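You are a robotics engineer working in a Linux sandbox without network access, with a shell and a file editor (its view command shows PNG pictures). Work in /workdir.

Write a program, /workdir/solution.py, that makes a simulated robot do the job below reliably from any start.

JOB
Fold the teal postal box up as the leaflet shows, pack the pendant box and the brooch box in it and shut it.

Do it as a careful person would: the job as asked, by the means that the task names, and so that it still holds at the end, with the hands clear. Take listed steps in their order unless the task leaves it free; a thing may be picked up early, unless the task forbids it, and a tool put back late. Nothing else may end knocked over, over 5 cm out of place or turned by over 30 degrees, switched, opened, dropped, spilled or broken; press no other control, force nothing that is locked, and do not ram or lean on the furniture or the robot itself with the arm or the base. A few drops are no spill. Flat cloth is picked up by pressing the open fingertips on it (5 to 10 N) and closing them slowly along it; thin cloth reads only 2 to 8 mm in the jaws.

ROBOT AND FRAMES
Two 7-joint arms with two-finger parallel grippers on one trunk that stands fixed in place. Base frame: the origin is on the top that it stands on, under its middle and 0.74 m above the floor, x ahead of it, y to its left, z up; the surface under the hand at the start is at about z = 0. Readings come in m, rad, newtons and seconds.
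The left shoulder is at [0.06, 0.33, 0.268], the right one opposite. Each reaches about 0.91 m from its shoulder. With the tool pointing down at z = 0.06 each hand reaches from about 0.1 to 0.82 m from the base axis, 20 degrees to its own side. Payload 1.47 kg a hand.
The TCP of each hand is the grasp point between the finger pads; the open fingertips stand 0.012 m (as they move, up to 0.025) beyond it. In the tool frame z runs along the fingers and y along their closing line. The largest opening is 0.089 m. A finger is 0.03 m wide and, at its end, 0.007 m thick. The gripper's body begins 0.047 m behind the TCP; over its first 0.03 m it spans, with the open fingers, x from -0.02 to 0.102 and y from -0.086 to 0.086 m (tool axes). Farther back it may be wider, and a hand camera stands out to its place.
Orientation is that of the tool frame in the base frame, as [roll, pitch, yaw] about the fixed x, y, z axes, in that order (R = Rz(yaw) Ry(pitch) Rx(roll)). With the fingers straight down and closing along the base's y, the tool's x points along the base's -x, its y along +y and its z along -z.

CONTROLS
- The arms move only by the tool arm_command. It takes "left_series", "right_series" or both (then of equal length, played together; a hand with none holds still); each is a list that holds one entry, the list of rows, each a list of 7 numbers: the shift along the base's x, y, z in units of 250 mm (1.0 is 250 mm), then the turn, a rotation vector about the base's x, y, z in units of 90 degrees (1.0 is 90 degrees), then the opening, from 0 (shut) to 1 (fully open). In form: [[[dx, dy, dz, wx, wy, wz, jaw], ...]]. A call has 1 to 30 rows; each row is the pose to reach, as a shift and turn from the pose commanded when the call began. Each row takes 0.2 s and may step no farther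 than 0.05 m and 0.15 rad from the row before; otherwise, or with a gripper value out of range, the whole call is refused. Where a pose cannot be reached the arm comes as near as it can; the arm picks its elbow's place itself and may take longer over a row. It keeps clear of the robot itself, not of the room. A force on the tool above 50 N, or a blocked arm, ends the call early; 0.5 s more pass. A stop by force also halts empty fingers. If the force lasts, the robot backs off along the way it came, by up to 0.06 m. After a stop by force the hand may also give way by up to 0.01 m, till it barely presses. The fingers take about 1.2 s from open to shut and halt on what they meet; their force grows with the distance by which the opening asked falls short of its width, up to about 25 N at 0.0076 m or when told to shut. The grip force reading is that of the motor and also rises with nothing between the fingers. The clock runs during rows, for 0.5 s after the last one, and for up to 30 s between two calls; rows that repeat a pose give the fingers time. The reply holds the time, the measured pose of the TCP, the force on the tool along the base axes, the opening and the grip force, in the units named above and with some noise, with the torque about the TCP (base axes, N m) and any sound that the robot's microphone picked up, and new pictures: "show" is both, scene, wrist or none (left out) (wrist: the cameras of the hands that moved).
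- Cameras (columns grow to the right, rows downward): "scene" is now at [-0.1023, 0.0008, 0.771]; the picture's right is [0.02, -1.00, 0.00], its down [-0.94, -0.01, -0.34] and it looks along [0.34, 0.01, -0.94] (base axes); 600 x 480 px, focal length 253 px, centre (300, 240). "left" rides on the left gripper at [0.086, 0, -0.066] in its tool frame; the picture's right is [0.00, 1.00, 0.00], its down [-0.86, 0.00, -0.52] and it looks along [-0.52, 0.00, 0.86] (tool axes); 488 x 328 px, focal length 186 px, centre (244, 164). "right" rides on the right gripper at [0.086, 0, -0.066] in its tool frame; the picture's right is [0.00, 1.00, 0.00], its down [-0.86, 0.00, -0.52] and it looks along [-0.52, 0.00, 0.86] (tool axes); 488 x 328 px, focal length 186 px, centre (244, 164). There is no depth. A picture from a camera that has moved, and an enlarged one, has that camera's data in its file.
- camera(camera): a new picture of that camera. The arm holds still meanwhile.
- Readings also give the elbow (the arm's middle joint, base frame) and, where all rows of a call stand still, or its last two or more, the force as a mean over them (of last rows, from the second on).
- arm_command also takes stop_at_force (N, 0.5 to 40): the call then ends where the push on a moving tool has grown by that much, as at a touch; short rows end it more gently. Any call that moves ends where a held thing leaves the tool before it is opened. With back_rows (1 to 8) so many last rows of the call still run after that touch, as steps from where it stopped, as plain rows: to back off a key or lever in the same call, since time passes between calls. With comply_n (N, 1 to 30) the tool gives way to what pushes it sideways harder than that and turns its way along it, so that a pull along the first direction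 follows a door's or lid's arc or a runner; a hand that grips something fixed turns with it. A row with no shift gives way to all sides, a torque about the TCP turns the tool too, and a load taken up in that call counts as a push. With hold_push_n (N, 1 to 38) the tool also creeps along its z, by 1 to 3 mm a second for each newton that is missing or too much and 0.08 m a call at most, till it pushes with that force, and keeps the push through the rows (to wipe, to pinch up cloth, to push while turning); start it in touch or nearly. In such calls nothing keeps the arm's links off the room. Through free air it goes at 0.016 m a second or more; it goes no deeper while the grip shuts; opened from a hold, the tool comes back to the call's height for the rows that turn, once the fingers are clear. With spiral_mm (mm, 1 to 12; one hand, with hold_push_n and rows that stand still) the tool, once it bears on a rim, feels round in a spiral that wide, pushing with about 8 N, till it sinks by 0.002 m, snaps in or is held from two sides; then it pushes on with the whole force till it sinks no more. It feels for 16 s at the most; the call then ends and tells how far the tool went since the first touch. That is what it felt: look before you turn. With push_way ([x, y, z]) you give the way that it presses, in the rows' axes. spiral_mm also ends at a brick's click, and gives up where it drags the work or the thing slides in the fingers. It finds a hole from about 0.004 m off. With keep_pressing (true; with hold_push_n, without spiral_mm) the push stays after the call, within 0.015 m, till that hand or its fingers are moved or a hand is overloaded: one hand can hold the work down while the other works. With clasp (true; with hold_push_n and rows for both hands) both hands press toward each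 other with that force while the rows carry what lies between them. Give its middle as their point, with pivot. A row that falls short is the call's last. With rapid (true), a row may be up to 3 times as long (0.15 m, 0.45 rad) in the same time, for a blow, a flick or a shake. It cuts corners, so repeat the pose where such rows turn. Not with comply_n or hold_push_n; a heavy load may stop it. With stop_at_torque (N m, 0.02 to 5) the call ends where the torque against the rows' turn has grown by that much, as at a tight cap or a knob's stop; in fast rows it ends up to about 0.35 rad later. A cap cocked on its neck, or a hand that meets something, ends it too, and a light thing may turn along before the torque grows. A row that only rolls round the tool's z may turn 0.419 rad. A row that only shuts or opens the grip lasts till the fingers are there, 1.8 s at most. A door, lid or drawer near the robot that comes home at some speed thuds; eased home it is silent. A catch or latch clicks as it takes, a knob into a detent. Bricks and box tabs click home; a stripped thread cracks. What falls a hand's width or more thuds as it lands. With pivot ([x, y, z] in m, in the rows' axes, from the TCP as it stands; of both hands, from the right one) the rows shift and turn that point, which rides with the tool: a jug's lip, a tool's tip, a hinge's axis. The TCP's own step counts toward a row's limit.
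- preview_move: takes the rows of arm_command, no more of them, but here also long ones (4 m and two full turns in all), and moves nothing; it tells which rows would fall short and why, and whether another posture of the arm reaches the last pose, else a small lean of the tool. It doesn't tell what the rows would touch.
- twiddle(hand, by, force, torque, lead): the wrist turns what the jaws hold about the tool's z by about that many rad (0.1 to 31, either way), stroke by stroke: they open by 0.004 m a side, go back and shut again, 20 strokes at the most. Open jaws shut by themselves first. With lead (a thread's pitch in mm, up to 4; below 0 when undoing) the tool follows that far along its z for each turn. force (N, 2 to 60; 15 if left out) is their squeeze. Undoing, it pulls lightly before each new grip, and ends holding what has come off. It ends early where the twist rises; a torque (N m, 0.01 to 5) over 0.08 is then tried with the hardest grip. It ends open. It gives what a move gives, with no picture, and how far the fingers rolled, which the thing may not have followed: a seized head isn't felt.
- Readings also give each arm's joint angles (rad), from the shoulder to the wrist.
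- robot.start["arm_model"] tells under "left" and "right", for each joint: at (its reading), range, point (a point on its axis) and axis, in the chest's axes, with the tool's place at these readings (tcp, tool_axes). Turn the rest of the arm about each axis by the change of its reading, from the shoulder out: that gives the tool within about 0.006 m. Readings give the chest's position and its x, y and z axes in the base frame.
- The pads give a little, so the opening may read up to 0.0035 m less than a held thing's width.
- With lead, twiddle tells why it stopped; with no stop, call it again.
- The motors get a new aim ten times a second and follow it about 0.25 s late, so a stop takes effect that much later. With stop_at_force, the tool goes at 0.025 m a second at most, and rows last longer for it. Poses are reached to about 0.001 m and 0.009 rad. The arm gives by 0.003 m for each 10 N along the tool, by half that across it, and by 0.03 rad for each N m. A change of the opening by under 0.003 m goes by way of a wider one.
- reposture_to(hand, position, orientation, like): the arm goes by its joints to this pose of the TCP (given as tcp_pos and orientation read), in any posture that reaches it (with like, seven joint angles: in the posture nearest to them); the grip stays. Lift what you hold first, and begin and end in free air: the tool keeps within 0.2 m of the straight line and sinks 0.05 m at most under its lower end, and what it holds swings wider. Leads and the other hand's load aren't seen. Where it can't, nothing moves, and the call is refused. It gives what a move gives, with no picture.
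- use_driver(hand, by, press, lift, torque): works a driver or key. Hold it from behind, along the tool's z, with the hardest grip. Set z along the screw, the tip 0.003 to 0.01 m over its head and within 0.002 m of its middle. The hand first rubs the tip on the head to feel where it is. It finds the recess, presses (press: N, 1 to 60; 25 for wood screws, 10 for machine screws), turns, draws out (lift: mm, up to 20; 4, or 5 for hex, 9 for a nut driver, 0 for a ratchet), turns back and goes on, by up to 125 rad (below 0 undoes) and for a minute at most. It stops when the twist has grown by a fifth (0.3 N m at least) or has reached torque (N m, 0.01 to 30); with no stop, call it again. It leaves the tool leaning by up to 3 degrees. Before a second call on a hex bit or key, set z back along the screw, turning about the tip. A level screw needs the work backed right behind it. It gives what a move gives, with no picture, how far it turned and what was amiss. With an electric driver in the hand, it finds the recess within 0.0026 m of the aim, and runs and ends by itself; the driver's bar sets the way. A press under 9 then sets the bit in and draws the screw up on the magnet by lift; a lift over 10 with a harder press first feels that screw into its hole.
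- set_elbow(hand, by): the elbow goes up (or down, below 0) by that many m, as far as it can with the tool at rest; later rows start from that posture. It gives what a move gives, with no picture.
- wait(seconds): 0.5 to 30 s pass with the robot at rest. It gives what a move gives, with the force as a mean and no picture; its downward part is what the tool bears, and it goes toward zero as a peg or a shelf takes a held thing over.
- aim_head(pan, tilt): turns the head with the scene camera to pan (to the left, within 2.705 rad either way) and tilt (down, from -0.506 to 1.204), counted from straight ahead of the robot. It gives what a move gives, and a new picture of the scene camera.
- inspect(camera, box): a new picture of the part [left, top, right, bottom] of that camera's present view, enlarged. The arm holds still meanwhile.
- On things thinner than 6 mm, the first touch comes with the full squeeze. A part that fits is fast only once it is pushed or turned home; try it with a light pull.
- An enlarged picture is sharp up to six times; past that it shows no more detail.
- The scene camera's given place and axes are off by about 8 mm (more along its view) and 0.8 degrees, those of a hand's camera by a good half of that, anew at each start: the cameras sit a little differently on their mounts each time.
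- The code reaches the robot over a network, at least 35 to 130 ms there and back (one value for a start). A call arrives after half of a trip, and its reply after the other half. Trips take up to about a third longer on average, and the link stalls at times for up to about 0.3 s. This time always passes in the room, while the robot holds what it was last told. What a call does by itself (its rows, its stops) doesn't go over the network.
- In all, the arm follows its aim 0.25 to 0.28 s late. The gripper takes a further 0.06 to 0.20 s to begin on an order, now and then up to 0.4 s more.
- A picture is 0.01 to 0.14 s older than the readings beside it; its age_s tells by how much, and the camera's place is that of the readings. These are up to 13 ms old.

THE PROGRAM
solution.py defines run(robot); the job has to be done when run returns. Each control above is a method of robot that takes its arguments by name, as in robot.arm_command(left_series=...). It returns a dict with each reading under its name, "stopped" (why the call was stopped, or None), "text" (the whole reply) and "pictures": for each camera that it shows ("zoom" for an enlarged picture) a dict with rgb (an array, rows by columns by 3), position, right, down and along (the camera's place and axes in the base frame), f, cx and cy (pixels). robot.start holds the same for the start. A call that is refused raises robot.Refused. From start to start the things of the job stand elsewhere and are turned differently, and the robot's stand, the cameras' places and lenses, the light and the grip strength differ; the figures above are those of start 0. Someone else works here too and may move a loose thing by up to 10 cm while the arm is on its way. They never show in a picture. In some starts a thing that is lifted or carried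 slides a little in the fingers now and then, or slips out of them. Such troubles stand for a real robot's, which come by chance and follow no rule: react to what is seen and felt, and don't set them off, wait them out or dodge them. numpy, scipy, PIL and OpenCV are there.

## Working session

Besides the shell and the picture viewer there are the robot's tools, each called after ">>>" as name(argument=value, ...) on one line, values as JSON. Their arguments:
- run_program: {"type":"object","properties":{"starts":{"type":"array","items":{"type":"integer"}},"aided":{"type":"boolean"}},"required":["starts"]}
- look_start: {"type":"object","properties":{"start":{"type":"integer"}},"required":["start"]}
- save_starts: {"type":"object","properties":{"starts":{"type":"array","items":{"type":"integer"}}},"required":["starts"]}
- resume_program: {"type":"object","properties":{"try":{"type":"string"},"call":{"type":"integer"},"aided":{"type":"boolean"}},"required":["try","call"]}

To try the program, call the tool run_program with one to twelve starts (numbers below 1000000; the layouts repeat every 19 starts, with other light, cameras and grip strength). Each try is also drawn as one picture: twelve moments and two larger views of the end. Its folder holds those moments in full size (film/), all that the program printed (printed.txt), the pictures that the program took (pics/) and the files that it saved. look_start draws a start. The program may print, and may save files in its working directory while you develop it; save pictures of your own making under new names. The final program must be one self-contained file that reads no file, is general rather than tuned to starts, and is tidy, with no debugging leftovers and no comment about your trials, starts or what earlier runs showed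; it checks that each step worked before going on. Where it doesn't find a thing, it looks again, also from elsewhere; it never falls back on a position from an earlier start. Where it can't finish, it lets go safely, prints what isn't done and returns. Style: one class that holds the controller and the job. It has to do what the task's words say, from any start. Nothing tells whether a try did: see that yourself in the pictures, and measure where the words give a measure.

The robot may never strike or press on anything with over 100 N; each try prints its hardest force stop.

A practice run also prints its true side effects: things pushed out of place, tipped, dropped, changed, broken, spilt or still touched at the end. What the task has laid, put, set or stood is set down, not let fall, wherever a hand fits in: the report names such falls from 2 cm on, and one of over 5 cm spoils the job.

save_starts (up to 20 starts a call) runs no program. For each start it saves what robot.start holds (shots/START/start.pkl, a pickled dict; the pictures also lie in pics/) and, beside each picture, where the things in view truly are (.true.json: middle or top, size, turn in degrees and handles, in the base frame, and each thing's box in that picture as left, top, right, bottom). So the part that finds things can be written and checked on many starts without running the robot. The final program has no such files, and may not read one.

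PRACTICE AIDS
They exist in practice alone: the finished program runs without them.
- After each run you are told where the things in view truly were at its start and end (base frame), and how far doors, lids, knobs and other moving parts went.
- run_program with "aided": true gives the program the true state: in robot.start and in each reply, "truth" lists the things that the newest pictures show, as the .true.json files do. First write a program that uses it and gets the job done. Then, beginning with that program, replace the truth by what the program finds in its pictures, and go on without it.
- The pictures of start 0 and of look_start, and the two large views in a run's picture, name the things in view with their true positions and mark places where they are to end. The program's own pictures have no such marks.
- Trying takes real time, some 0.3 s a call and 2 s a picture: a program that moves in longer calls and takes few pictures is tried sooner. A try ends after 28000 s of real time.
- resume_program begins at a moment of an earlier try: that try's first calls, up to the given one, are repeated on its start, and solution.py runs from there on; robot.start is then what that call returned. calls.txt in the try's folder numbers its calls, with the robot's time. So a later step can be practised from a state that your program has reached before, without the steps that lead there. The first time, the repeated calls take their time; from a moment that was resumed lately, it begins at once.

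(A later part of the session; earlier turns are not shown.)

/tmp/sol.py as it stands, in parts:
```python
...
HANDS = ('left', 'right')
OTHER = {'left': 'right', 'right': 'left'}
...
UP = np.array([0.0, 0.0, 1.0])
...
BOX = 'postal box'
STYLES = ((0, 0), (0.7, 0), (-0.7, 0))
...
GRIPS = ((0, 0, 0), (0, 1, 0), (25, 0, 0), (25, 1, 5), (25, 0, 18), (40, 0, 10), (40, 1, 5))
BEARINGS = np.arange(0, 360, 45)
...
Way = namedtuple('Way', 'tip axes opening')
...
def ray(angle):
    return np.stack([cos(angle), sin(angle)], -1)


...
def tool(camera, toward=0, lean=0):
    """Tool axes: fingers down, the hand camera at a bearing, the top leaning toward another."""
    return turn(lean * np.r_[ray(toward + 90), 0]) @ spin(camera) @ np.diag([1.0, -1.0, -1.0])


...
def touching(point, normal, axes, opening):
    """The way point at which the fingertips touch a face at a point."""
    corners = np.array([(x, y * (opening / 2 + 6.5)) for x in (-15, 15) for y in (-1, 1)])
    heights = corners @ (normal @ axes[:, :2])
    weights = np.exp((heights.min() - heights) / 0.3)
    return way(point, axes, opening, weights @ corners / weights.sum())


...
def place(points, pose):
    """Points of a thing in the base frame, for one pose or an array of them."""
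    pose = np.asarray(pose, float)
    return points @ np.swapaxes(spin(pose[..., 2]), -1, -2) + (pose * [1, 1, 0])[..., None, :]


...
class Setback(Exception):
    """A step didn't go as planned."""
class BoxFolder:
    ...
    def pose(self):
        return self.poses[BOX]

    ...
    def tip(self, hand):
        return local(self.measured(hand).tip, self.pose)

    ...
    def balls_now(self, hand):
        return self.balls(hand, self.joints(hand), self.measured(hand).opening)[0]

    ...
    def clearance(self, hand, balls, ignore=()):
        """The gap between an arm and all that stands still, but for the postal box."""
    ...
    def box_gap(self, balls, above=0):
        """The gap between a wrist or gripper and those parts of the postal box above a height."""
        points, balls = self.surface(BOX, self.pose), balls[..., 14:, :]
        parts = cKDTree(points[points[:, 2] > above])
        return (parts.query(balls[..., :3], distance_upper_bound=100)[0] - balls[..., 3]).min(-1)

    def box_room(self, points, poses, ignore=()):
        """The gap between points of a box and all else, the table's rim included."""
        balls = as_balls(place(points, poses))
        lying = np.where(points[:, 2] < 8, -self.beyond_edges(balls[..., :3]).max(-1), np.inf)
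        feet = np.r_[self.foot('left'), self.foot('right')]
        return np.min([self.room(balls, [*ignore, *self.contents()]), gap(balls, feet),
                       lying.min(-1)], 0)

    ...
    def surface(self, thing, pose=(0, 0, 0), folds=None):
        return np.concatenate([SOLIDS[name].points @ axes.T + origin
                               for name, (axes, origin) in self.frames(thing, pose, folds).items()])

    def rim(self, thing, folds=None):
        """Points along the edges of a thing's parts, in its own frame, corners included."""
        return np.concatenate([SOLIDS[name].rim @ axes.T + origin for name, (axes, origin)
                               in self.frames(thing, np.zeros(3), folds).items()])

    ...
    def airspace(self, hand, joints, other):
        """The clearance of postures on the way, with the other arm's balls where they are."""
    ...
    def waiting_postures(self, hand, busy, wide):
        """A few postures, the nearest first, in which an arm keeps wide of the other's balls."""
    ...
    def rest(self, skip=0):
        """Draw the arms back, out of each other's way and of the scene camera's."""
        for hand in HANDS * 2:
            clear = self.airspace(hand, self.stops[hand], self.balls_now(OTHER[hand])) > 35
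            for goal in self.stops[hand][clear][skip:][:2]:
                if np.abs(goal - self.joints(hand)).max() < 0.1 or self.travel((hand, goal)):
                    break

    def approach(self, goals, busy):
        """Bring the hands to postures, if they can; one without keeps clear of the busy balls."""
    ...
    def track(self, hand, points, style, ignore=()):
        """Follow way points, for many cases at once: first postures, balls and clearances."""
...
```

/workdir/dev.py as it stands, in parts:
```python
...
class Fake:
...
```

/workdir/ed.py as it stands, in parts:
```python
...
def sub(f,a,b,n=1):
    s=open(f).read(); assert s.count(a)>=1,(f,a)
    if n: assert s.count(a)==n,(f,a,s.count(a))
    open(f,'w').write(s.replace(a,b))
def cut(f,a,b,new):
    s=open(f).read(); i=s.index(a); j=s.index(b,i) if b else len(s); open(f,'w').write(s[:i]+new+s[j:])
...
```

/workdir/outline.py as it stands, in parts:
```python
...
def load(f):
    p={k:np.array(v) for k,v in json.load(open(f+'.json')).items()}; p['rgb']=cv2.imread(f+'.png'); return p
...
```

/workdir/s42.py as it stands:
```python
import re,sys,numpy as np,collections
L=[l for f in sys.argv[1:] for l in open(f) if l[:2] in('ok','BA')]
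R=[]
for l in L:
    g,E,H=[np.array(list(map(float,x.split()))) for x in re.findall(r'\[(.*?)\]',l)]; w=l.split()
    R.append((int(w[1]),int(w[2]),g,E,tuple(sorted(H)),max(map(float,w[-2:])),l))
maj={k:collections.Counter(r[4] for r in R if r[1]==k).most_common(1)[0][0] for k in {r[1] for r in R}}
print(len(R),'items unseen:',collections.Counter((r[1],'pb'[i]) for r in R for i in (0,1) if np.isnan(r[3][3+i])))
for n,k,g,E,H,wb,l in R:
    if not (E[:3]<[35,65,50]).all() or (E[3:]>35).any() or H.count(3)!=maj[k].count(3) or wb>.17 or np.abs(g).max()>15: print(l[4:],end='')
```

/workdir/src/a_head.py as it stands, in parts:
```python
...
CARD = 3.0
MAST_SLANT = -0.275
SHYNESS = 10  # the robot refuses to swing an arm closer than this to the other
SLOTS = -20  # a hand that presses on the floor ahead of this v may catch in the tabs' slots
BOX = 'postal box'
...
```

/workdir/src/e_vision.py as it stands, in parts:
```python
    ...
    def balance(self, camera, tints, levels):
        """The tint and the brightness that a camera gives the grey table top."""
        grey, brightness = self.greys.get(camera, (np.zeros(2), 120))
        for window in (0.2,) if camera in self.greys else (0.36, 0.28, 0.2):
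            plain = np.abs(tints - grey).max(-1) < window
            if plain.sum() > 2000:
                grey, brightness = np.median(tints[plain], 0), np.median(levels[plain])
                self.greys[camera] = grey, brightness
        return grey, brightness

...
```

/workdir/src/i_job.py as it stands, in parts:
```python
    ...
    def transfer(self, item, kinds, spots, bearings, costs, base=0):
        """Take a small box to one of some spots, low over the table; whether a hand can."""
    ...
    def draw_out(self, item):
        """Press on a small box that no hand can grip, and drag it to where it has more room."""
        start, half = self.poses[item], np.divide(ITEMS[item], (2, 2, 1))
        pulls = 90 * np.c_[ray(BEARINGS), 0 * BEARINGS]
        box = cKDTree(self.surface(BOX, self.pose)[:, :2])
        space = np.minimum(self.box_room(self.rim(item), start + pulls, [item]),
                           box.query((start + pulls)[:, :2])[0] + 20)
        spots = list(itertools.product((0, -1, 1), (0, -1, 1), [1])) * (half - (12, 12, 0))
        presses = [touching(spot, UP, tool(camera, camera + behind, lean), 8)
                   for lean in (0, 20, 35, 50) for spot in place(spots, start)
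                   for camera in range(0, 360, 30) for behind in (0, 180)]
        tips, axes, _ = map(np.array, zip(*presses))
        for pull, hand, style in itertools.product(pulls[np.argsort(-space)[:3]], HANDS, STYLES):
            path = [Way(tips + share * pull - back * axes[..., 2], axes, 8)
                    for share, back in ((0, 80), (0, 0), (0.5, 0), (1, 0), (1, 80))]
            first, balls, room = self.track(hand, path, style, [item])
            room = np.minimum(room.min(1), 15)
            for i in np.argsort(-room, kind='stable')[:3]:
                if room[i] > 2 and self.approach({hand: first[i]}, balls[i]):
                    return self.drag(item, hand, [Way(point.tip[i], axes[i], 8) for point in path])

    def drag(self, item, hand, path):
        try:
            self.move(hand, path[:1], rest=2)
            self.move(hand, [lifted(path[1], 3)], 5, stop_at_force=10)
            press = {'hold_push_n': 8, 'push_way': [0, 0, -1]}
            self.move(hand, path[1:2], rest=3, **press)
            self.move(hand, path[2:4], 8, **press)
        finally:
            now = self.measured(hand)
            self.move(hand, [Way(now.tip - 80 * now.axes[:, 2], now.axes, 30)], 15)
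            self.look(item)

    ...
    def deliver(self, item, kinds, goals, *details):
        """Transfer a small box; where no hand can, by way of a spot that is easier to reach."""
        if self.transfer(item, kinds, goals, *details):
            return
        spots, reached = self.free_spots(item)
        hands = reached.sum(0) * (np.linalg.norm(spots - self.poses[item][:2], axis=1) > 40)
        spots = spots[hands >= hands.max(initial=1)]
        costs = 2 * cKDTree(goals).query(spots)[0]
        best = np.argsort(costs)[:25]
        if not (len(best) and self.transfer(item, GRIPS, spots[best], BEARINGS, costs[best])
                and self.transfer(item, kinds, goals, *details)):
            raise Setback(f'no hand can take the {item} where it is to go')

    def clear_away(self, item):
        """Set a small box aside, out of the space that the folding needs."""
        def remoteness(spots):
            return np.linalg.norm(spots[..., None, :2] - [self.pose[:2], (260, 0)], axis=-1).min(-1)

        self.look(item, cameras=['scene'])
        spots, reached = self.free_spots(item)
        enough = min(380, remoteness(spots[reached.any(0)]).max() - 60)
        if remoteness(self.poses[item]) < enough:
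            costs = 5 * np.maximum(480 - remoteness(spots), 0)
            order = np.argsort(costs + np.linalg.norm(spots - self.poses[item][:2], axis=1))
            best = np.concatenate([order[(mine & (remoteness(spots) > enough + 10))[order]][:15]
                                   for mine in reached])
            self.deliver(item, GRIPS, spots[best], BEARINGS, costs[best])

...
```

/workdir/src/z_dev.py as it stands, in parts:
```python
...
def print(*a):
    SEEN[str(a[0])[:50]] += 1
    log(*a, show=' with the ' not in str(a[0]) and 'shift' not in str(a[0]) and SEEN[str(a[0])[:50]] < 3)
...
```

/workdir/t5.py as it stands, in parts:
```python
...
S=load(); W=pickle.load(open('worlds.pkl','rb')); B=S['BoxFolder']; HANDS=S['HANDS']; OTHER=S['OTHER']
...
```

```bash
cd /workdir && cat src/g_plan.py src/d_shape.py; cat dev.py mkexp2.py exp_draw.py t45.py t46.py t47.py
```

```text
    # Planning

    def track(self, hand, points, style, ignore=()):
        """Follow way points, for many cases at once: first postures, balls and clearances."""
        first, reached = self.posture(hand, points[0], style)
        alive, joints = np.flatnonzero(reached), first[reached]
        balls = np.zeros((len(first), len(points), 37, 4), np.float32)
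        room = np.full((len(first), len(points)), -np.inf)
        for i, point in enumerate(points):
            if not len(alive):
                break
            joints, found = self.follow(hand, joints, Way(point.tip[alive], point.axes[alive],
                                                          point.opening))
            balls[alive, i] = self.balls(hand, joints, point.opening)
            room[alive, i] = np.minimum(self.clearance(hand, balls[alive, i], ignore),
                                        200 * (self.joint_room(hand, joints) - 0.06) * found)
            joints, alive = (part[room[alive, i] > 0] for part in (joints, alive))
        return first, balls, room

    def rate(self, task, poses, enough, hands=HANDS):
        """For each pose of the box, the clearance of the best way to do a task, and its plan."""
        sweep = np.stack([self.rim(BOX, shape) for shape in task.shapes])
        sweep = sweep[:, np.ptp(sweep, axis=0).max(1) > 1].reshape(-1, 3)
        limit = np.full(len(poses), enough)
        if len(sweep):
            limit = np.minimum(limit, self.box_room(thinned(sweep, 20), poses))
        packed, pace = self.contents(), (130, 30) if len(poses) > 1 else (40, 10)
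        best, plans, tracks = np.zeros(len(poses)), [None] * len(poses), {}

        def tracked(hand, path, style):
            key = hand, id(path), style
            if key not in tracks:
                points = [placed(point, poses) for point in spaced(path, *pace)]
                first, balls, room = self.track(hand, points, style, packed)
                low = [self.beyond_edges(point.tip).max(-1) for point in points
                       if point.tip[0, 2] < 4]
                tracks[key] = first, balls, np.min([room.min(1), *np.negative(low)], 0)
            return tracks[key]

        styles = [(work, hold) for work in STYLES for hold in STYLES if STYLES[0] in (work, hold)]
        for (style, hold_style), option, hand in itertools.product(styles, task.options, hands):
            if (best + 3 > limit).all() or not option.hold and hold_style != STYLES[0]:
                continue
            first, balls, room = tracked(hand, option.path, style)
            room, postures = np.minimum(room, limit), {hand: first}
            if option.hold and (room > best + 3).any():
                helper = OTHER[hand]
                postures[helper], held, held_room = tracked(helper, option.hold, hold_style)
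                room = np.minimum(room, held_room)
                mine = np.flatnonzero(room > best + 3)
                one, two = balls[mine][:, :, None], held[mine][:, None]
                apart = np.minimum(gap(one[..., 4:17, :], two[..., 4:, :]),
                                   gap(one[..., 17:, :], two[..., 4:17, :]))
                apart[:, 0, 0] -= SHYNESS
                room[mine] = np.minimum(room[mine], apart.min((1, 2)))
            for i in np.flatnonzero(room > best + 3):
                best[i] = room[i]
                plans[i] = Plan(option, hand, {k: v[i] for k, v in postures.items()}, balls[i])
        return best, plans

    def carry_grips(self):
        """Ways to take hold of the box: by a side that stands, or else by pressing on it."""
        walls = [s for name, s in SIDE.items() if self.folds[f'{name} side'] > 60]
        axes, origin = self.frames(BOX, (0, 0, 0))['floor']
        if walls:
            return [way(origin + axes @ (87 * s, 0, 22), tool(camera), 36)
                    for s in walls for camera in (90, 270)]
        return [way((0, v, CARD), tool(camera), 70) for v in (-100, 30, 160)
                for camera in (0, 90, 180, 270)]

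    def carry_map(self):
        """Poses that the box may take, with a graph of the carries and new grips between them."""
        counts, steps = np.array([41, 41, 36]), np.array([25, 25, 10])
        cells = np.stack(np.indices(counts), -1).reshape(-1, 3)
        poses = self.pose + (cells - counts // 2) * steps
        points = thinned(self.rim(BOX), 20)
        floor = min(12, self.box_room(points, self.pose) - 2)
        keep = np.arange(len(poses))
        for few in (points[-1:], points[::12], points):
            room = np.concatenate([self.box_room(few, poses[keep[some]])
                                   for some in batches(len(keep))])
            keep, room = keep[room > floor], room[room > floor]
        poses, count = poses[keep], len(keep)
        torus = cKDTree(cells[keep], boxsize=[99, 99, counts[2]])
        first, second = torus.query_pairs(1.8, output_type='ndarray').T
        crowding = 1 + np.maximum(25 - room, 0) / 4
        lengths = (pose_distance(poses[first], poses[second])
                   * (crowding[first] + crowding[second]) / 2)
        grips = list(itertools.product(HANDS, self.carry_grips()))
        packed = self.contents()
        changes, edges = pose_change(poses[first], poses[second]), []
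        for layer, (hand, grip) in enumerate(grips, 1):
            path = [placed(point, poses) for point in (raised(grip, self.hover()), grip)]
            joints, _, room = self.track(hand, path, STYLES[0], packed)
            good = room.min(1) > 10
            linked = good[first] & good[second] & (abs(joints[first] - joints[second]).max(1) < 1)
            if grip.tip[2] <= CARD:
                # Pressed card turns as a pull at that point turns it, however the hand turns.
                lever = 45 - grip.tip[1]
                pull = ((changes[:, :2] * ray(poses[first, 2])).sum(1)
                        - grip.tip[1] * np.radians(changes[:, 2]))
                veer = np.degrees(lever * pull / (115 ** 2 + lever ** 2))
                linked &= abs(veer - changes[:, 2]) < 4
            edges.append((first[linked] + layer * count, second[linked] + layer * count,
                          lengths[linked]))
            good = np.flatnonzero(good)
            edges.append((good, good + layer * count, np.full(len(good), 120)))
        first, second, lengths = map(np.concatenate, zip(*edges))
        size = count * (len(grips) + 1)
        return poses, grips, sparse.csr_matrix((lengths, (first, second)), (size, size))

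    def best_place(self, stages, poses, costs):
        """Which pose serves the most of the tasks to come, and the cheapest of those."""
        pool = np.flatnonzero(np.isfinite(costs) & np.all(
            [pose_distance(poses, pose) > 30 for pose in self.bad_places], 0))
        pool = pool[np.argsort(costs[pool])]
        pool = pool[np.unique((np.linspace(0, 1, 500) ** 2 * (len(pool) - 1)).astype(int))]
        shape, chosen, flat = dict(self.folds), None, len(self.carry_grips()) > 4
        for stage in stages:
            tasks = [task for task in (build(shape) for build in stage) if not task.done]
            if not tasks:
                continue
            rooms = np.array([self.rate(task, poses[pool], 18)[0] for task in tasks])
            least = 15 if chosen is not None else np.clip(rooms.max(), 8, 12 if flat else 15)
            served = (rooms >= least).sum(0)
            if not served.any():
                break
            pool = pool[served >= (1 if flat else served.max())]
            chosen = pool[0]
            if flat or served.max() < len(tasks):
                break
            for task in tasks:
                shape = {name: angle if task.shapes[-1][name] == task.shapes[0][name]
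                         else task.shapes[-1][name] for name, angle in shape.items()}
        return chosen

    # The shapes of the things

    def frames(self, thing, pose, folds=None):
        """The axes and origin, in the base frame, of each rigid part of a thing."""
        whole = spin(pose[2]), np.array([pose[0], pose[1], 0.0])
        if thing != BOX:
            on_floor = self.pose is not None and (abs(local(whole[1], self.pose)) < 64).all()
            return {thing: (whole[0], whole[1] + on_floor * CARD * UP)}
        folds = {**self.folds, **(folds or {})}
        folds['floor'] = folds['back wall'] * folds['reared']
        frames = {}
        for name, panel in PANELS.items():
            axes, origin = frames.get(panel.parent, whole)
            bent = axes @ turn(folds[name] * np.r_[ray(panel.outward - 90), 0])
            frames[name] = bent, origin + (axes - bent) @ [*panel.hinge, CARD / 2]
        return frames

    def surface(self, thing, pose=(0, 0, 0), folds=None):
        return np.concatenate([SOLIDS[name].points @ axes.T + origin
                               for name, (axes, origin) in self.frames(thing, pose, folds).items()])

    def rim(self, thing, folds=None):
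        """Points along the edges of a thing's parts, in its own frame, corners included."""
        return np.concatenate([SOLIDS[name].rim @ axes.T + origin for name, (axes, origin)
                               in self.frames(thing, np.zeros(3), folds).items()])

    @staticmethod
    def is_locked(shape):
        return shape['front wall'] > 80 and shape['wall top'] + shape['inner wall'] > 165

    def contents(self):
        """The small boxes that lie in the postal box, clear of where its wings and flap go."""
        return [item for item in ITEMS
                if self.poses[item] is not None and self.folds['inner wall'] > 60
                and (np.abs(local(self.surface(item, self.poses[item]), self.pose)[:, :2])
                     < (76, 48)).all()]

    def note(self, thing, pose):
        """Note a thing's new pose; what is packed goes along with the postal box."""
        for item in self.contents() if thing == BOX else ():
            x, y, yaw = self.poses[item]
            self.poses[item] = (place(local(np.array([(x, y, 0)]), self.pose), pose)[0]
                                + (yaw + pose[2] - self.pose[2]) * UP)
        self.poses[thing] = pose

    @staticmethod
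    def shows_face(frames, eye, rays):
        """Which rays first meet a coloured face, rather than a cut edge or nothing."""
        depth, face = np.full(len(rays), np.inf), np.zeros(len(rays), bool)
        for name, (axes, origin) in frames.items():
            planes = SOLIDS[name].planes
            normals = planes[:, :3] @ axes.T
            rate = rays @ normals.T + 1e-12
            reach = (planes[:, 3] - normals @ (eye - origin)) / rate
            entries = np.where(rate < 0, reach, -np.inf)
            entry, outlet = entries.max(1), np.where(rate > 0, reach, np.inf).min(1)
            hit = (entry > 0) & (entry < np.minimum(depth, outlet))
            depth[hit] = entry[hit]
            face[hit] = ~SOLIDS[name].cut[entries[hit].argmax(1)]
        return face

"offline helpers"
import glob,pickle,json,sys,time
import numpy as np
np.set_printoptions(precision=1,suppress=True,linewidth=200)
def load(extra=''):
    fs=sorted(glob.glob('/workdir/src/[a-y]*.py')); g={'__name__':'sol'}
    src=''.join(open(f).read() for f in fs); open('/tmp/sol.py','w').write(src)
    exec(compile(src,'/tmp/sol.py','exec'),g); g['BoxFolder'].dev=lambda *a:None; return g
class Fake:
    class Refused(Exception): pass
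    def __init__(s,n): s.start=pickle.load(open(f'/workdir/shots/{n}/start.pkl','rb'))
def truth(n,cam='scene'):
    T=json.load(open(f'/workdir/shots/{n}/pics/000_{cam}.true.json')); T=T if isinstance(T,list) else T.get('things',T)
    return {t['name']:t for t in T}
IDS=[i for i in range(19) if i!=15]
def sheet(ims,cols,out='/workdir/pics/a.png'):
    import cv2
    h=max(i.shape[0] for i in ims); w=max(i.shape[1] for i in ims); M=np.zeros((h*((len(ims)+cols-1)//cols),w*cols,3),np.uint8)
    for k,i in enumerate(ims): M[k//cols*h:k//cols*h+i.shape[0],k%cols*w:k%cols*w+i.shape[1]]=i if i.ndim==3 else i[...,None]
    cv2.imwrite(out,M[...,::-1])
def states(run):
    f=open(glob.glob(f'/workdir/runs/{run}*')[0]+'/states.pkl','rb'); L=[]
    try:
        while 1: L.append(pickle.load(f))
    except EOFError: return L
def restore(g,S,keep):
    import copy; keep=copy.deepcopy(keep); g.__dict__.update(keep); g.aim={h:S['Way'](*w) for h,w in keep['aim'].items()}
def pair(a,b):
    D=np.linalg.norm(a[:,None,:3]-b[None,:,:3],axis=-1)-a[:,None,3]-b[None,:,3]; i,j=np.unravel_index(D.argmin(),D.shape); return int(D.min()),int(i),int(j)
"mkexp2.py LAYOUT EXPFILE x y yaw: src + world of LAYOUT with the pendant there"
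from dev import *
n=int(sys.argv[1]); W=pickle.load(open('worlds.pkl','rb'))[n]; W['poses']['pendant box']=np.array(list(map(float,sys.argv[3:6])))
W={k:W[k] for k in ('table','edge_heights','leaflet','poses')}
src=''.join(open(f).read() for f in sorted(glob.glob('/workdir/src/*.py')))
open('/workdir/solution.py','w').write(src+f'''
def run(robot):
    class R:
        start=dict(robot.start,**pickle.loads({pickle.dumps({k:Fake(n).start[k] for k in ('arm_model','chest position')})!r}))
        def __getattr__(s,k): return getattr(robot,k)
    g=BoxFolder(R()); g.__dict__.update(pickle.loads({pickle.dumps(W)!r}))
    experiment(g)
'''+open(sys.argv[2]).read())

import types
def true_pose(g,item):
    T={t['name']:t for c in ('scene',*HANDS) for t in g.robot.camera(camera=c).get('truth') or []}
    return np.r_[np.array(T[item]['centre'])*1000,T[item]['yaw']] if item in T else None
_drag=BoxFolder.drag
def drag(g,item,hand,path):
    builtins.print('drag',hand,path[1].tip,'z',path[1].axes[:,2]*10,'x',path[1].axes[:,0]*10,'pull',path[3].tip-path[1].tip,'true',true_pose(g,item),'est',g.poses[item])
    foot=g.arms[hand]['points'][0]*[1,1,0]; d=(foot-path[1].tip)*[1,1,0]; r=np.linalg.norm(d)
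    if r<200:
        s=g.aim[hand]; rows=[[*((path[1].tip+d/r*k-s.tip)/250),0,0,0,.09] for k in (0,10,20,30,40,50)]
        builtins.print('r',r,g.robot.preview_move(**{hand+'_series':[np.array(rows).tolist()]})['text'][:500])
    _drag(g,item,hand,path); builtins.print('after',true_pose(g,item),g.poses[item])
BoxFolder.drag=drag
def experiment(g):
    for _ in range(2):
        try: g.draw_out('pendant box')
        except Setback as e: print(e)
from t43 import *
n=int(sys.argv[1]); item={'p':'pendant box','b':'brooch box'}[sys.argv[2]]; P=np.array([list(map(float,sys.argv[3:6]))])
g=BoxFolder(Fake(n)); g.__dict__.update(W[n]); out=[]
print(g.leaflet, g.arms['right']['range'].T)
for lean,lw,inset in itertools.product((0,12,25,32,40,50),(0,1),(7,-4)):
    half=ITEMS[item][1-lw]/2
    for hand,st in itertools.product(HANDS,((0,0),(.7,0),(-.7,0),(1.4,0),(-1.4,0))):
        for j,(grip,w) in enumerate(g.item_grips(item,lean,lw,half-inset)):
            q,ok=g.posture(hand,placed(lifted(grip,95),P),st); C={}
            for nm,p in (('up',lifted(grip,95)),('dn',grip)):
                q,f=g.follow(hand,q,placed(p,P)); b=g.balls(hand,q,p.opening); ft=g.foot(OTHER[hand])
                C.update({nm+' room':g.room(b[:,4:],[item])[0],nm+' own%s'%(pair(b[0,14:],b[0,:7])[1:],):gap(b[:,14:],b[:,:7])[0]-12,nm+' ofoot':min(gap(b[:,7:],ft)[0]-8,gap(b[:,17:21],ft)[0]-36,gap(b[:,21:],ft)[0]-22),
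                   nm+' palm':(b[0,21:,2]-b[0,21:,3]).min()+15,nm+' joint':200*(g.joint_room(hand,q)[0]-.06) if ok[0] and f[0] else -999})
            ks=sorted(C,key=C.get)[:3]; out.append((C[ks[0]],lean,lw,inset,hand,st[0],j,[(k,int(C[k])) for k in ks],q[0]))
for o in sorted(out,key=lambda o:-o[0])[:16]: print(*o[1:])
from t43 import *
H=pickle.load(open('hard.pkl','rb'))
C=[(n,it,p) for n,it,P,w in H for p in P]; C=[C[i] for i in rng.permutation(len(C))[:70]]+[(1,'pendant box',np.array((7,-259,-49.))),(7,'pendant box',np.array((75,-271,-75.)))]
def drawable(self,item):
    start, half = self.poses[item], np.divide(ITEMS[item], (2, 2, 1))
    pulls = 90 * np.c_[ray(BEARINGS), 0 * BEARINGS]
    box = cKDTree(self.surface(BOX, self.pose)[:, :2])
    space = np.minimum(self.box_room(self.rim(item), start + pulls, [item]), box.query((start + pulls)[:, :2])[0] + 20)
    spots = np.array(list(itertools.product((0, -1, 1), (0, -1, 1), [1]))) * (half - (12, 12, 0))
    K=[(lean,spot,camera,behind) for lean in (0, 20, 35, 50) for spot in place(spots, start) for camera in range(0, 360, 30) for behind in (0, 180)]
    presses = [touching(spot, UP, tool(camera, camera + behind, lean), 8) for lean,spot,camera,behind in K]
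    tips, axes, _ = map(np.array, zip(*presses))
    for pull, hand, style in itertools.product(pulls[np.argsort(-space)[:3]], HANDS, STYLES):
        path = [Way(tips + share * pull - back * axes[..., 2], axes, 8) for share, back in ((0, 80), (0, 0), (0.5, 0), (1, 0), (1, 80))]
        first, balls, room = self.track(hand, path, style, [item]); room = np.minimum(room.min(1), 15); i=room.argmax()
        if room[i]>2: return hand[0],style[0],K[i][0],int(room[i])
R=[]
for n,item,p in C:
    g=BoxFolder(Fake(n)); g.__dict__.update(pickle.loads(pickle.dumps(W[n]))); g.poses[item]=p
    kinds=[(l,lw,ITEMS[item][1-lw]/2-ins) for l,lw,ins in ((25,1,5),(40,1,5),(25,0,0),(40,0,0))]
    e=can(g,item,p[None],kinds)[0]; d=drawable(g,item)
    r=min(np.hypot(p[0]-60,abs(p[1])-330),np.hypot(p[0],p[1])); R.append((e,d is not None))
    if not e: print(n,item[0],p.round(),'r%d'%r,d)
R=np.array(R); print('edge',R[:,0].mean(),'draw',R[:,1].mean(),'either',R.any(1).mean())
from dev import *
N=0
for d in sorted(glob.glob('runs/0[6-8]*')):
    run=d[5:]
    try: L=states(run)
    except Exception: continue
    if not L or L[0][0]['count']>3: continue
    N+=1
    for it in ('pendant box','brooch box'):
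        seq=[np.array(k['truth'][it]['centre'])*1000 for k,*_ in L if k.get('truth') and it in k['truth']]
        for a,b in zip(seq,seq[1:]):
            r=min(np.hypot(b[0]-60,abs(b[1])-330),np.hypot(*b[:2]))
            if 15<np.linalg.norm(a-b)<103 and r<135: print(run,it[0],a.round(),b.round(),'r%d'%r)
print(N)
```

```bash
cd /workdir && ls runs | tail -30; cat runs/090_start514/printed.txt | head -40; cat t5.py
```

```text
088_start68
088_start70
088_start74
088_start76
088_start78
089_start500
089_start501
089_start502
089_start503
089_start504
089_start505
089_start506
089_start507
089_start508
089_start510
089_start511
089_start512
090_start513
090_start514
090_start515
090_start516
090_start517
090_start518
090_start532
090_start533
090_start534
090_start535
090_start536
090_start537
096_start514
  setback: the fingers closed to 0 mm, not to 52 mm
  setback: no hand can take the pendant box where it is to go
  setback: no hand can take the pendant box where it is to go
  setback: no hand can take the pendant box where it is to go
fold the left side with the right hand
fold the right side with the left hand
fold the left front ear with the right hand
fold the right front ear with the left hand
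fold the left back ear with the left hand
fold the right back ear with the right hand
fold the left side with the left hand
fold the right side with the right hand
curl the front wall with the left hand
lock the front wall with the left hand
fold the back wall with the left hand
fold the left wing with the left hand
fold the flap with the right hand
fold the right wing with the left hand
set the body down with the right hand
pack the pendant box with the right hand
  setback: no hand can take the pendant box where it is to go
pack the pendant box with the right hand
  setback: no hand can take the pendant box where it is to go
pack the brooch box with the right hand
pack the pendant box with the left hand
  setback: no hand can take the pendant box where it is to go
pack the pendant box with the right hand
  setback: no hand can take the pendant box where it is to go
pack the pendant box with the left hand
  setback: no hand can take the pendant box where it is to go
pack the pendant box with the left hand
  setback: no hand can take the pendant box where it is to go
pack the pendant box with the right hand
  setback: no hand can take the pendant box where it is to go
pack the pendant box with the left hand
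  setback: no hand can take the pendant box where it is to go
pack the pendant box with the right hand
  setback: no hand can take the pendant box where it is to go
pack the pendant box with the right hand
  setback: no hand can take the pendant box where it is to go
"offline kinematic dry run of the planner"
from dev import *; import sys,traceback
from scipy.spatial.transform import Rotation as Rot
S=load(); W=pickle.load(open('worlds.pkl','rb')); B=S['BoxFolder']; HANDS=S['HANDS']; OTHER=S['OTHER']
class Dry(B):
    worst=(99,); task='start'
    def setq(s,h,q):
        _,_,t,a=s.links(h,q[None]); s.reading=dict(s.reading); s.reading[h+'_joint angles']=list(q); s.reading[h+'_tcp_pos']=t[0]/1000
        s.reading[h+'_orientation']=Rot.from_matrix(a[0]).as_euler('xyz'); s.reading[h+'_gripper_width']=s.aim[h].opening/1000
    def call(s,c,**k):
        s.n+=1
        if c=='reposture_to': s.setq(k['hand'],np.array(k['like']))
        return {'stopped':None,'text':''}
    def move(s,h,path,step=40,swing=7,**k):
        q=s.joints(h); s.n+=1
        for p in S['spaced']([s.aim[h],*path],60,15)[1:]:
            q,ok=s.follow(h,q,S['Way'](p.tip[None],p.axes[None],p.opening))
            b=s.balls(h,q,p.opening); I=list(S['ITEMS']); o=s.balls_now(OTHER[h]); gp=S['gap']
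            c=dict(room=s.room(b[:,4:],I)[0],own=s.clearance(h,b,I)[0]+5,other=min(gp(b[0,4:17],o[4:]),gp(b[0,17:],o[4:17])),hands=gp(b[0,17:],o[17:])+12,joint=s.joint_room(h,q)[0]*100 if ok[0] else -1)
            k=min(c,key=c.get)
            if c[k]<s.worst[0]: s.worst=(c[k],k,h,q[0],p.tip,s.task,np.argmin([s.room(x[None],I) for x in b[0,4:]])+4)
        s.aim[h]=path[-1]; s.setq(h,q[0])
    def look(s,thing=0,shapes=(),cameras=0):
        if shapes: s.folds=dict(shapes[-1])
        return 0
    def pinch(s,*a): pass
    def carry(s,h,grip,leg,flat):
        r=super().carry(h,grip,leg,flat)
        if r and flat: print('~',end='')
        return r
    def transfer(s,*a):
        r=super().transfer(*a); print('T' if r else 'x',end=''); return r
    def find(s,*a,**k): return None
    def check_on(s,*a): pass
    def see(s,*a): return None
    def hold(s,h,path,*a,**k): s.go(h,path)
    def bite(s,h,e,o,c,f): s.go(h,[S['touching'](e,o,S['tool'](c),25)]); return 0,0,0
    def force(s,h): return np.array([0,-5,0])
    def perform(s,t,p):
        o=p.option; d=lambda w:(int(np.degrees(np.arctan2(w.axes[1,0],w.axes[0,0]))),int(np.degrees(np.arccos(-w.axes[2,2].clip(-1,1)))))
        if V: print(f'{time.time()-s.t0:4.0f}s',d(o.path[0]),o.hold and (d(o.hold[1]),o.hold[1].tip[:2]),[round(q[2],1) for q in p.postures.values()],end=' ')
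        s.task=t.name; super().perform(t,p); s.task='after '+t.name
        if s.worst[0]<4: print('      !!',*s.worst); s.worst=(99,)
V='-v' in sys.argv
if not V:
    import builtins
    S['print']=lambda *a,**k: None if ' with the ' in str(a[0]) else builtins.print(' >',a[-1],end='') if 'shift' in a[0] else builtins.print(*a,**k)
for n in [int(a) for a in sys.argv[1:] if a!='-v'] or IDS:
    Dry.n=0; g=Dry(Fake(n)); g.t0=time.time(); g.__dict__.update(W[n]); print('==',n,g.pose,end='')
    try:
        g.rest()
        g.clear_table(); print(' items',[g.poses[i].round() for i in S['ITEMS']],end='')
        st=list(g.steps().values())
        while st: g.work_through(st); st.pop(0)
        print('   DONE',g.n,f'{time.time()-g.t0:.0f}s')
    except S['Setback'] as e: print('   FAILED',e,f'{time.time()-g.t0:.0f}s')
    sys.stdout.flush()
```

```bash
cd /workdir && export OMP_NUM_THREADS=1 && cat ed.py && python - <<'E'
from ed import *
import re
s=open('src/i_job.py').read()
old=s[s.index("        pulls = 90 * np.c_[ray(BEARINGS), 0 * BEARINGS]"):s.index("    def drag(self")]
new='''        pulls = np.array([(*far * ray(bearing), 0) for far in (0, 50, 90) for bearing in BEARINGS])
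        space = self.box_room(self.rim(item), start + pulls, [item])
        box = cKDTree(self.surface(BOX, self.pose)[:, :2])
        good = (space > space[0] + 15) & (box.query((start + pulls)[:, :2])[0] > 60)
        pulls = pulls[good][np.argsort(-space[good])[:3]]
        spots = list(itertools.product((0, -1, 1), (0, -1, 1), [1])) * (half - (12, 12, 0))
        presses = [touching(spot, UP, tool(camera, camera + behind, lean), 8)
                   for lean in (0, 20, 35, 50) for spot in place(spots, start)
                   for camera in range(0, 360, 30) for behind in (0, 180)]
        tips, axes, _ = map(np.array, zip(*presses))
        for pull, hand, style in itertools.product(pulls, HANDS, STYLES):
            path = [Way(tips + share * pull - back * axes[..., 2], axes, 8)
                    for share, back in ((0, 80), (0, 0), (0.5, 0), (1, 0), (1, 80))]
            first, balls, room = self.track(hand, path, style, [item])
            room = np.minimum(room, self.box_gap(balls, 10)).min(1, initial=15)
            for i in np.argsort(-room, kind='stable')[:3]:
                if room[i] > 2 and self.approach({hand: first[i]}, balls[i]):
                    self.drag(item, hand, [Way(point.tip[i], axes[i], 8) for point in path])
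                    return

'''
s=s.replace(old,new)
old=s[s.index("        if not (len(best) and self.transfer(item, GRIPS, spots[best], BEARINGS, costs[best])"):s.index("    def clear_away")]
new='''        if not (len(best) and self.transfer(item, GRIPS, spots[best], BEARINGS, costs[best])):
            self.draw_out(item)
        if not self.transfer(item, kinds, goals, *details):
            raise Setback(f'no hand can take the {item} where it is to go')

'''
s=s.replace(old,new)
open('src/i_job.py','w').write(s)
E
cat > t48.py <<'E'
"dry run of clear_table from hard places"
import sys
part=int(sys.argv[1]); extra=len(sys.argv)>2; sys.argv=['x','-1']
src=open('t5.py').read(); exec(src[:src.index('for n in [int(a)')])
if extra: S['GRIPS']=S['GRIPS']+((25,1,18),(40,0,18),(40,1,18))
H=pickle.load(open('hard.pkl','rb')); rng=np.random.default_rng(1)
C=[(n,it,p) for n,it,P,w in H for p in P]; C=[(1,'pendant box',np.array((7,-259,-49.))),(7,'pendant box',np.array((75,-271,-75.)))]+[C[i] for i in rng.permutation(len(C))[:30]]
class D(Dry):
    def drag(s,item,hand,path):
        super().drag(item,hand,path); s.poses[item]=s.poses[item]+(path[3].tip-path[1].tip); print('D',end='')
S['print']=lambda *a,**k: print('!',end='')
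for n,item,p in C[part::2]:
    D.n=0; g=D(Fake(n)); g.t0=time.time(); g.__dict__.update(pickle.loads(pickle.dumps(W[n]))); g.poses[item]=p
    print(n,item[0],p.round(),'r%d'%min(np.hypot(p[0]-60,abs(p[1])-330),np.hypot(p[0],p[1])),end=' '); g.rest(); ok=False
    for _ in range(4):
        try: g.clear_away(item); ok=True; break
        except S['Setback'] as e: print('!',end='')
    print('','OK' if ok else 'FAIL',g.poses[item].round(),'%ds'%(time.time()-g.t0),g.worst[:2] if g.worst[0]<2 else '',flush=True)
E
(timeout 550 python t48.py 0 > /tmp/a0 2>&1 &) ; timeout 550 python t48.py 1 > /tmp/a1 2>&1; sleep 5; cat /tmp/a0 /tmp/a1
```

```text
"edit helpers"
def sub(f,a,b,n=1):
    s=open(f).read(); assert s.count(a)>=1,(f,a)
    if n: assert s.count(a)==n,(f,a,s.count(a))
    open(f,'w').write(s.replace(a,b))
def cut(f,a,b,new):
    s=open(f).read(); i=s.index(a); j=s.index(b,i) if b else len(s); open(f,'w').write(s[:i]+new+s[j:])
A,B,C,D,E,F,G,H,I,Z=[f'/workdir/src/{n}.py' for n in 'a_head b_class c_arms d_shape e_vision f_motion g_plan h_tasks i_job z_dev'.split()]
1 p [   7. -259.  -49.] r88 xxDx!xxDT OK [250. 500. -90.] 3s 
4 b [ 42. 270.  54.] r62 xxx!xxx!xxx!xxx! FAIL [ 42. 270.  54.] 10s 
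2 b [  91. -250.   47.] r85 xxDT OK [550. 400.  45.] 2s 
3 b [50. 34. 90.] r60 xxDT OK [700. 250.  90.] 1s 
4 b [ 45. 255.  73.] r76 xxx!xxx!xxx!xxx! FAIL [ 45. 255.  73.] 10s 
10 p [ 146. -301. -115.] r90 xxDT OK [ 250.  500. -135.] 2s 
11 p [  94. -274.  161.] r65 xxDT OK [200. 550.  90.] 2s 
17 p [  51. -267.  148.] r63 xxx!xxx!xxx!xxx! FAIL [  51. -267.  148.] 9s 
10 b [147. 311. 113.] r89 xxDT OK [ 300. -400.  135.] 1s 
5 b [  76. -266.   97.] r66 xxx!xxx!xxx!xxx! FAIL [  76. -266.   97.] 9s 
2 p [145. 320. -58.] r85 xxDT OK [ 450. -450.  -45.] 2s 
4 p [ 150. -275.  176.] r105 xxDT OK [250. 500. 180.] 1s 
4 b [ 60. 250.  41.] r80 xxDT OK [ 300. -400.   45.] 1s 
4 b [ 16. 266.  54.] r77 xxx!xxx!xxx!xxx! FAIL [ 16. 266.  54.] 10s 
4 b [ 81. 273.  50.] r61 xxx!xxx!xxx!xxx! FAIL [ 81. 273.  50.] 10s 
14 b [ 66. -13. -84.] r66 xxDT OK [ 600.  550. -180.] 1s 
7 p [  75. -271.  -75.] r60 xxx!xxx!xxx!xxx! FAIL [  75. -271.  -75.] 8s 
2 p [125. 279. -63.] r83 xxDT OK [ 450. -450.  -45.] 2s 
4 b [ 10. 256.  36.] r89 xxDT OK [300. 450.   0.] 2s 
17 p [  -2. -234.  149.] r113 xxDx!xTT OK [300. 600. 180.] 9s 
4 p [ 131. -254.  185.] r103 xxDT OK [250. 500. 180.] 2s 
5 b [  64. -250.   80.] r80 xxDT OK [400. 550.   0.] 2s 
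17 p [   5. -231.  156.] r113 xxDx!xxx!xxx!xxx! FAIL [ -30. -195.  156.] 89s 
2 b [ 119. -249.   22.] r99 xxDT OK [550. 400.  -0.] 1s 
2 p [ 82. 277. -82.] r57 xxx!xxx!xxx!xxx! FAIL [ 82. 277. -82.] 10s 
1 p [   5. -272.  -56.] r80 xxx!xxx!xxx!xxx! FAIL [   5. -272.  -56.] 310s 
11 b [ 67. 242. 118.] r88 xxDT OK [ 300. -400.  180.] 1s 
```

```bash
cd /workdir && export OMP_NUM_THREADS=1 && pkill -f t48.py; python - <<'E'
from ed import *
sub(I,'''        good = (space > space[0] + 15) & (box.query((start + pulls)[:, :2])[0] > 60)
        pulls = pulls[good][np.argsort(-space[good])[:3]]
''','''        pulls = pulls[(space > min(space[0] + 10, 25)) & pulls.any(1)
                      & (box.query((start + pulls)[:, :2])[0] > 60)]
        pulls = pulls[np.argsort(np.linalg.norm((start + pulls)[:, :2] - MIDDLE, axis=1))[:4]]
''')
sub(I,'''[self.pose[:2], (260, 0)], axis=-1).min(-1)''','''[self.pose[:2], MIDDLE], axis=-1).min(-1)''')
sub(A,'''MAST_SLANT = -0.275
''','''MAST_SLANT = -0.275
MIDDLE = (260, 0)  # of the space that both hands reach
''')
sub(I,'and drag it to where it has more room.','and drag it into the open.')
E
(timeout 400 python t48.py 0 > /tmp/a0 2>&1 &) ; timeout 400 python t48.py 1 > /tmp/a1 2>&1; sleep 5; cat /tmp/a0 /tmp/a1
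```

```text
1 p [   7. -259.  -49.] r88 xxDT OK [300. 500. -45.] 2s 
4 b [ 42. 270.  54.] r62 xxx!xxx!xxx!xxx! FAIL [ 42. 270.  54.] 11s 
2 b [  91. -250.   47.] r85 xxDT OK [ 300. -500.    0.] 2s 
3 b [50. 34. 90.] r60 xxDT OK [700. 250.  90.] 1s 
4 b [ 45. 255.  73.] r76 xxx!xxx!xxx!xxx! FAIL [ 45. 255.  73.] 11s 
10 p [ 146. -301. -115.] r90 xxDT OK [ 250.  500. -135.] 1s 
11 p [  94. -274.  161.] r65 xxDT OK [200. 550.  90.] 2s 
17 p [  51. -267.  148.] r63 xxx!xxx!xxx!xxx! FAIL [  51. -267.  148.] 12s 
10 b [147. 311. 113.] r89 xxDT OK [300. 500. 135.] 1s 
5 b [  76. -266.   97.] r66 xxx!xxx!xxx!xxx! FAIL [  76. -266.   97.] 11s 
2 p [145. 320. -58.] r85 xxDT OK [350. 400. -90.] 2s 
4 p [ 150. -275.  176.] r105 xxDT OK [250. 500. 180.] 1s 
4 b [ 60. 250.  41.] r80 xxDT OK [ 300. -400.   45.] 1s 
4 b [ 16. 266.  54.] r77 xxx!xxx!xxx!xxx! FAIL [ 16. 266.  54.] 11s 
4 b [ 81. 273.  50.] r61 xxx!xxx!xxx!xxx! FAIL [ 81. 273.  50.] 11s 
14 b [ 66. -13. -84.] r66 xxDT OK [ 600.  550. -180.] 1s 
7 p [  75. -271.  -75.] r60 xxx!xxx!xxx!xxx! FAIL [  75. -271.  -75.] 10s 
2 p [125. 279. -63.] r83 xxDT OK [ 450. -450.  -45.] 2s 
4 b [ 10. 256.  36.] r89 xxDT OK [ 300. -400.   45.] 1s 
17 p [  -2. -234.  149.] r113 xxDT OK [200. 550. 135.] 2s 
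4 p [ 131. -254.  185.] r103 xxDT OK [250. 500. 180.] 1s 
5 b [  64. -250.   80.] r80 xxDT OK [450. 500. 135.] 2s 
17 p [   5. -231.  156.] r113 xxDT OK [200. 550. 135.] 2s 
2 b [ 119. -249.   22.] r99 xxDT OK [550. 400.  -0.] 1s 
2 p [ 82. 277. -82.] r57 xxx!xxx!xxx!xxx! FAIL [ 82. 277. -82.] 11s 
```

```bash
cd /workdir && export OMP_NUM_THREADS=1 && pkill -f t48.py; cat > t49.py <<'E'
import sys
a=sys.argv[1:]; sys.argv=['x','-1']
src=open('t5.py').read(); exec(src[:src.index('for n in [int(a)')])
class D(Dry):
    k=0
    def drag(s,item,hand,path):
        super().drag(item,hand,path); s.poses[item]=s.poses[item]+(path[3].tip-path[1].tip); print('D',end='')
    def approach(s,goals,busy):
        t=time.time(); r=super().approach(goals,busy); (h,q),=goals.items()
        b=s.balls(h,q[None],89); 
        print('approach',h,q,r,'%.1fs'%(time.time()-t),'air',s.airspace(h,q[None],s.balls_now(OTHER[h])),'clr',s.clearance(h,b),'wait',len(s.waiting_postures(OTHER[h],busy,40)),flush=True); s.k+=1
        if s.k>8: sys.exit()
        return r
n=int(a[0]); item={'p':'pendant box','b':'brooch box'}[a[1]]
D.n=0; g=D(Fake(n)); g.t0=time.time(); g.__dict__.update(W[n]); g.poses[item]=np.array(list(map(float,a[2:5]))); g.rest()
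g.clear_away(item)
E
timeout 300 python t49.py 1 p 5 -272 -56
```

```text
xxapproach right [ 2.7 -0.1  0.7  2.7 -0.2  1.4  2.9] False 5.6s air [26.] clr [26.] wait 5
approach right [-2.3 -0.7 -0.7  2.9 -0.5  1.5  0.1] False 12.2s air [25.1] clr [25.1] wait 5
approach right [ 2.7 -0.1  0.7  2.7 -0.2  1.4 -0.2] False 5.2s air [26.] clr [26.] wait 5
approach right [ 2.7 -0.1  0.7  2.7 -0.2  1.4  2.9] False 5.4s air [26.] clr [26.] wait 5
approach right [-2.2 -0.1 -0.7  2.7 -0.3  1.4 -0.1] False 11.5s air [30.7] clr [35.9] wait 5
approach right [-2.3 -0.7 -0.7  2.9 -0.5  1.5  0.1] False 12.5s air [25.1] clr [25.1] wait 5
approach right [ 2.9 -0.4  0.   2.8 -0.1  1.3 -0.1] False 9.7s air [18.8] clr [18.8] wait 5
approach right [ 2.7 -0.1  0.7  2.7 -0.2  1.4 -0.2] False 5.4s air [26.] clr [26.] wait 5
approach right [ 2.7 -0.1  0.7  2.7 -0.2  1.4  2.9] False 5.6s air [26.] clr [26.] wait 5
```

```bash
cd /workdir && export OMP_NUM_THREADS=1 && python - <<'E'
from ed import *
cut(I,"            for i in np.argsort(-room, kind='stable')[:3]:\n                if room[i] > 2","    def drag(",'''            i = ((room - 4 * abs(first[:, 0])) + 100 * (room > 2)).argmax()
            if room[i] > 2 and self.approach({hand: first[i]}, balls[i]):
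                self.drag(item, hand, [Way(point.tip[i], axes[i], 8) for point in path])
                return

''')
sub(I,"- MIDDLE, axis=1))[:4]]","- MIDDLE, axis=1))[:3]]")
sub(E,"(0.36, 0.28, 0.2)","(0.5, 0.36, 0.28, 0.2)")
E
(timeout 400 python t48.py 0 > /tmp/a0 2>&1 &) ; timeout 400 python t48.py 1 > /tmp/a1 2>&1; sleep 5; cat /tmp/a0 /tmp/a1 | grep -c OK;  cat /tmp/a0 /tmp/a1 | grep -v OK
```

```text
22
4 b [ 42. 270.  54.] r62 xxx!xxx!xxx!xxx! FAIL [ 42. 270.  54.] 9s 
4 b [ 45. 255.  73.] r76 xxx!xxx!xxx!xxx! FAIL [ 45. 255.  73.] 9s 
17 p [  51. -267.  148.] r63 xxx!xxx!xxx!xxx! FAIL [  51. -267.  148.] 10s 
5 b [  76. -266.   97.] r66 xxx!xxx!xxx!xxx! FAIL [  76. -266.   97.] 10s 
4 b [ 16. 266.  54.] r77 xxx!xxx!xxx!xxx! FAIL [ 16. 266.  54.] 9s 
4 b [ 81. 273.  50.] r61 xxx!xxx!xxx!xxx! FAIL [ 81. 273.  50.] 9s 
7 p [  75. -271.  -75.] r60 xxx!xxx!xxx!xxx! FAIL [  75. -271.  -75.] 9s 
2 p [ 82. 277. -82.] r57 xxx!xxx!xxx!xxx! FAIL [ 82. 277. -82.] 10s 
1 p [   5. -272.  -56.] r80 xxx!xxx!xxx!xxx! FAIL [   5. -272.  -56.] 153s 
4 b [ 25. 282.  37.] r59 xxx!xxx!xxx!xxx! FAIL [ 25. 282.  37.] 10s 
```

```bash
cd /workdir && export OMP_NUM_THREADS=1 && (timeout 570 python t42.py 0 0.27 > /tmp/c0 2>&1 &) ; timeout 570 python t42.py 1 0.27 > /tmp/c1 2>&1; sleep 3; python s42.py /tmp/c0 /tmp/c1; tail -n 2 /tmp/c0 /tmp/c1
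```

```text
89 items unseen: Counter({(9, 'p'): 4, (14, 'b'): 3, (3, 'b'): 1})
5 6 a57 [0. 2.] box,table,leaf,p,b [ 7. 26. 10.  5. 10.] [ 3. -1.  3.  3.] s0.49 wb 0.02 0.03
106 11 a353 [-3. -1.] box,table,leaf,p,b [20. 33. 19. 19. 21.] [ 0.  3.  3. -1.] s0.32 wb 0.73 -1.00
36 3 a45 [-7.  7.] box,table,leaf,p,b [12.  8.  4. 16. 12.] [ 3. -1.  3.  3.] s0.49 wb 0.12 0.04
19011 11 a326 [ 0. -5.] box,table,leaf,p,b [ 9.  2.  7. 12.  9.] [ 0.  3.  3. -1.] s0.36 wb 0.69 0.11
19020 1 a319 [ 1. -6.] box,table,leaf,p,b [ 2.  8. nan  3.  4.] [ 0.  3.  3. -1.] s0.16 wb 0.06 0.10
90022 3 a332 [ 0. -2.] box,table,leaf,p,b [ 7. 11.  2.  9.  6.] [ 3. -1.  3.  3.] s0.65 wb 0.06 0.06
70003 3 a186 [ 2. -6.] box,table,leaf,p,b [6. 6. 3. 8. 6.] [ 3. -1.  3.  3.] s0.40 wb 0.06 0.05
570011 11 a320 [ 7. -7.] box,table,leaf,p,b [ 3. 11. nan  4.  2.] [ 0.  3.  3. -1.] s0.19 wb 0.66 0.01
1011 4 a102 [ 2. -4.] box,table,leaf,p,b [ 9. 18. nan  9.  8.] [ 0.  3.  3. -1.] s0.19 wb 0.01 0.02
==> /tmp/c0 <==
BAD 570011 11 a320 [ 7. -7.] box,table,leaf,p,b [ 3. 11. nan  4.  2.] [ 0.  3.  3. -1.] s0.19 wb 0.66 0.01
ok 570016 16 a301 [ 5. -1.] box,table,leaf,p,b [ 9. 56. 12. 10. 13.] [ 3. -1.  0.  3.] s0.56 wb 0.02 0.02

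==> /tmp/c1 <==
ok 570012 12 a243 [-1.  2.] box,table,leaf,p,b [ 1. 33. 10.  3.  4.] [ 0.  3.  3. -1.] s0.49 wb 0.02 0.03
ok 570017 17 a351 [-1. -2.] box,table,leaf,p,b [10. 10. 12. 10. 14.] [ 0.  3.  3. -1.] s0.38 wb 0.01 0.01
```

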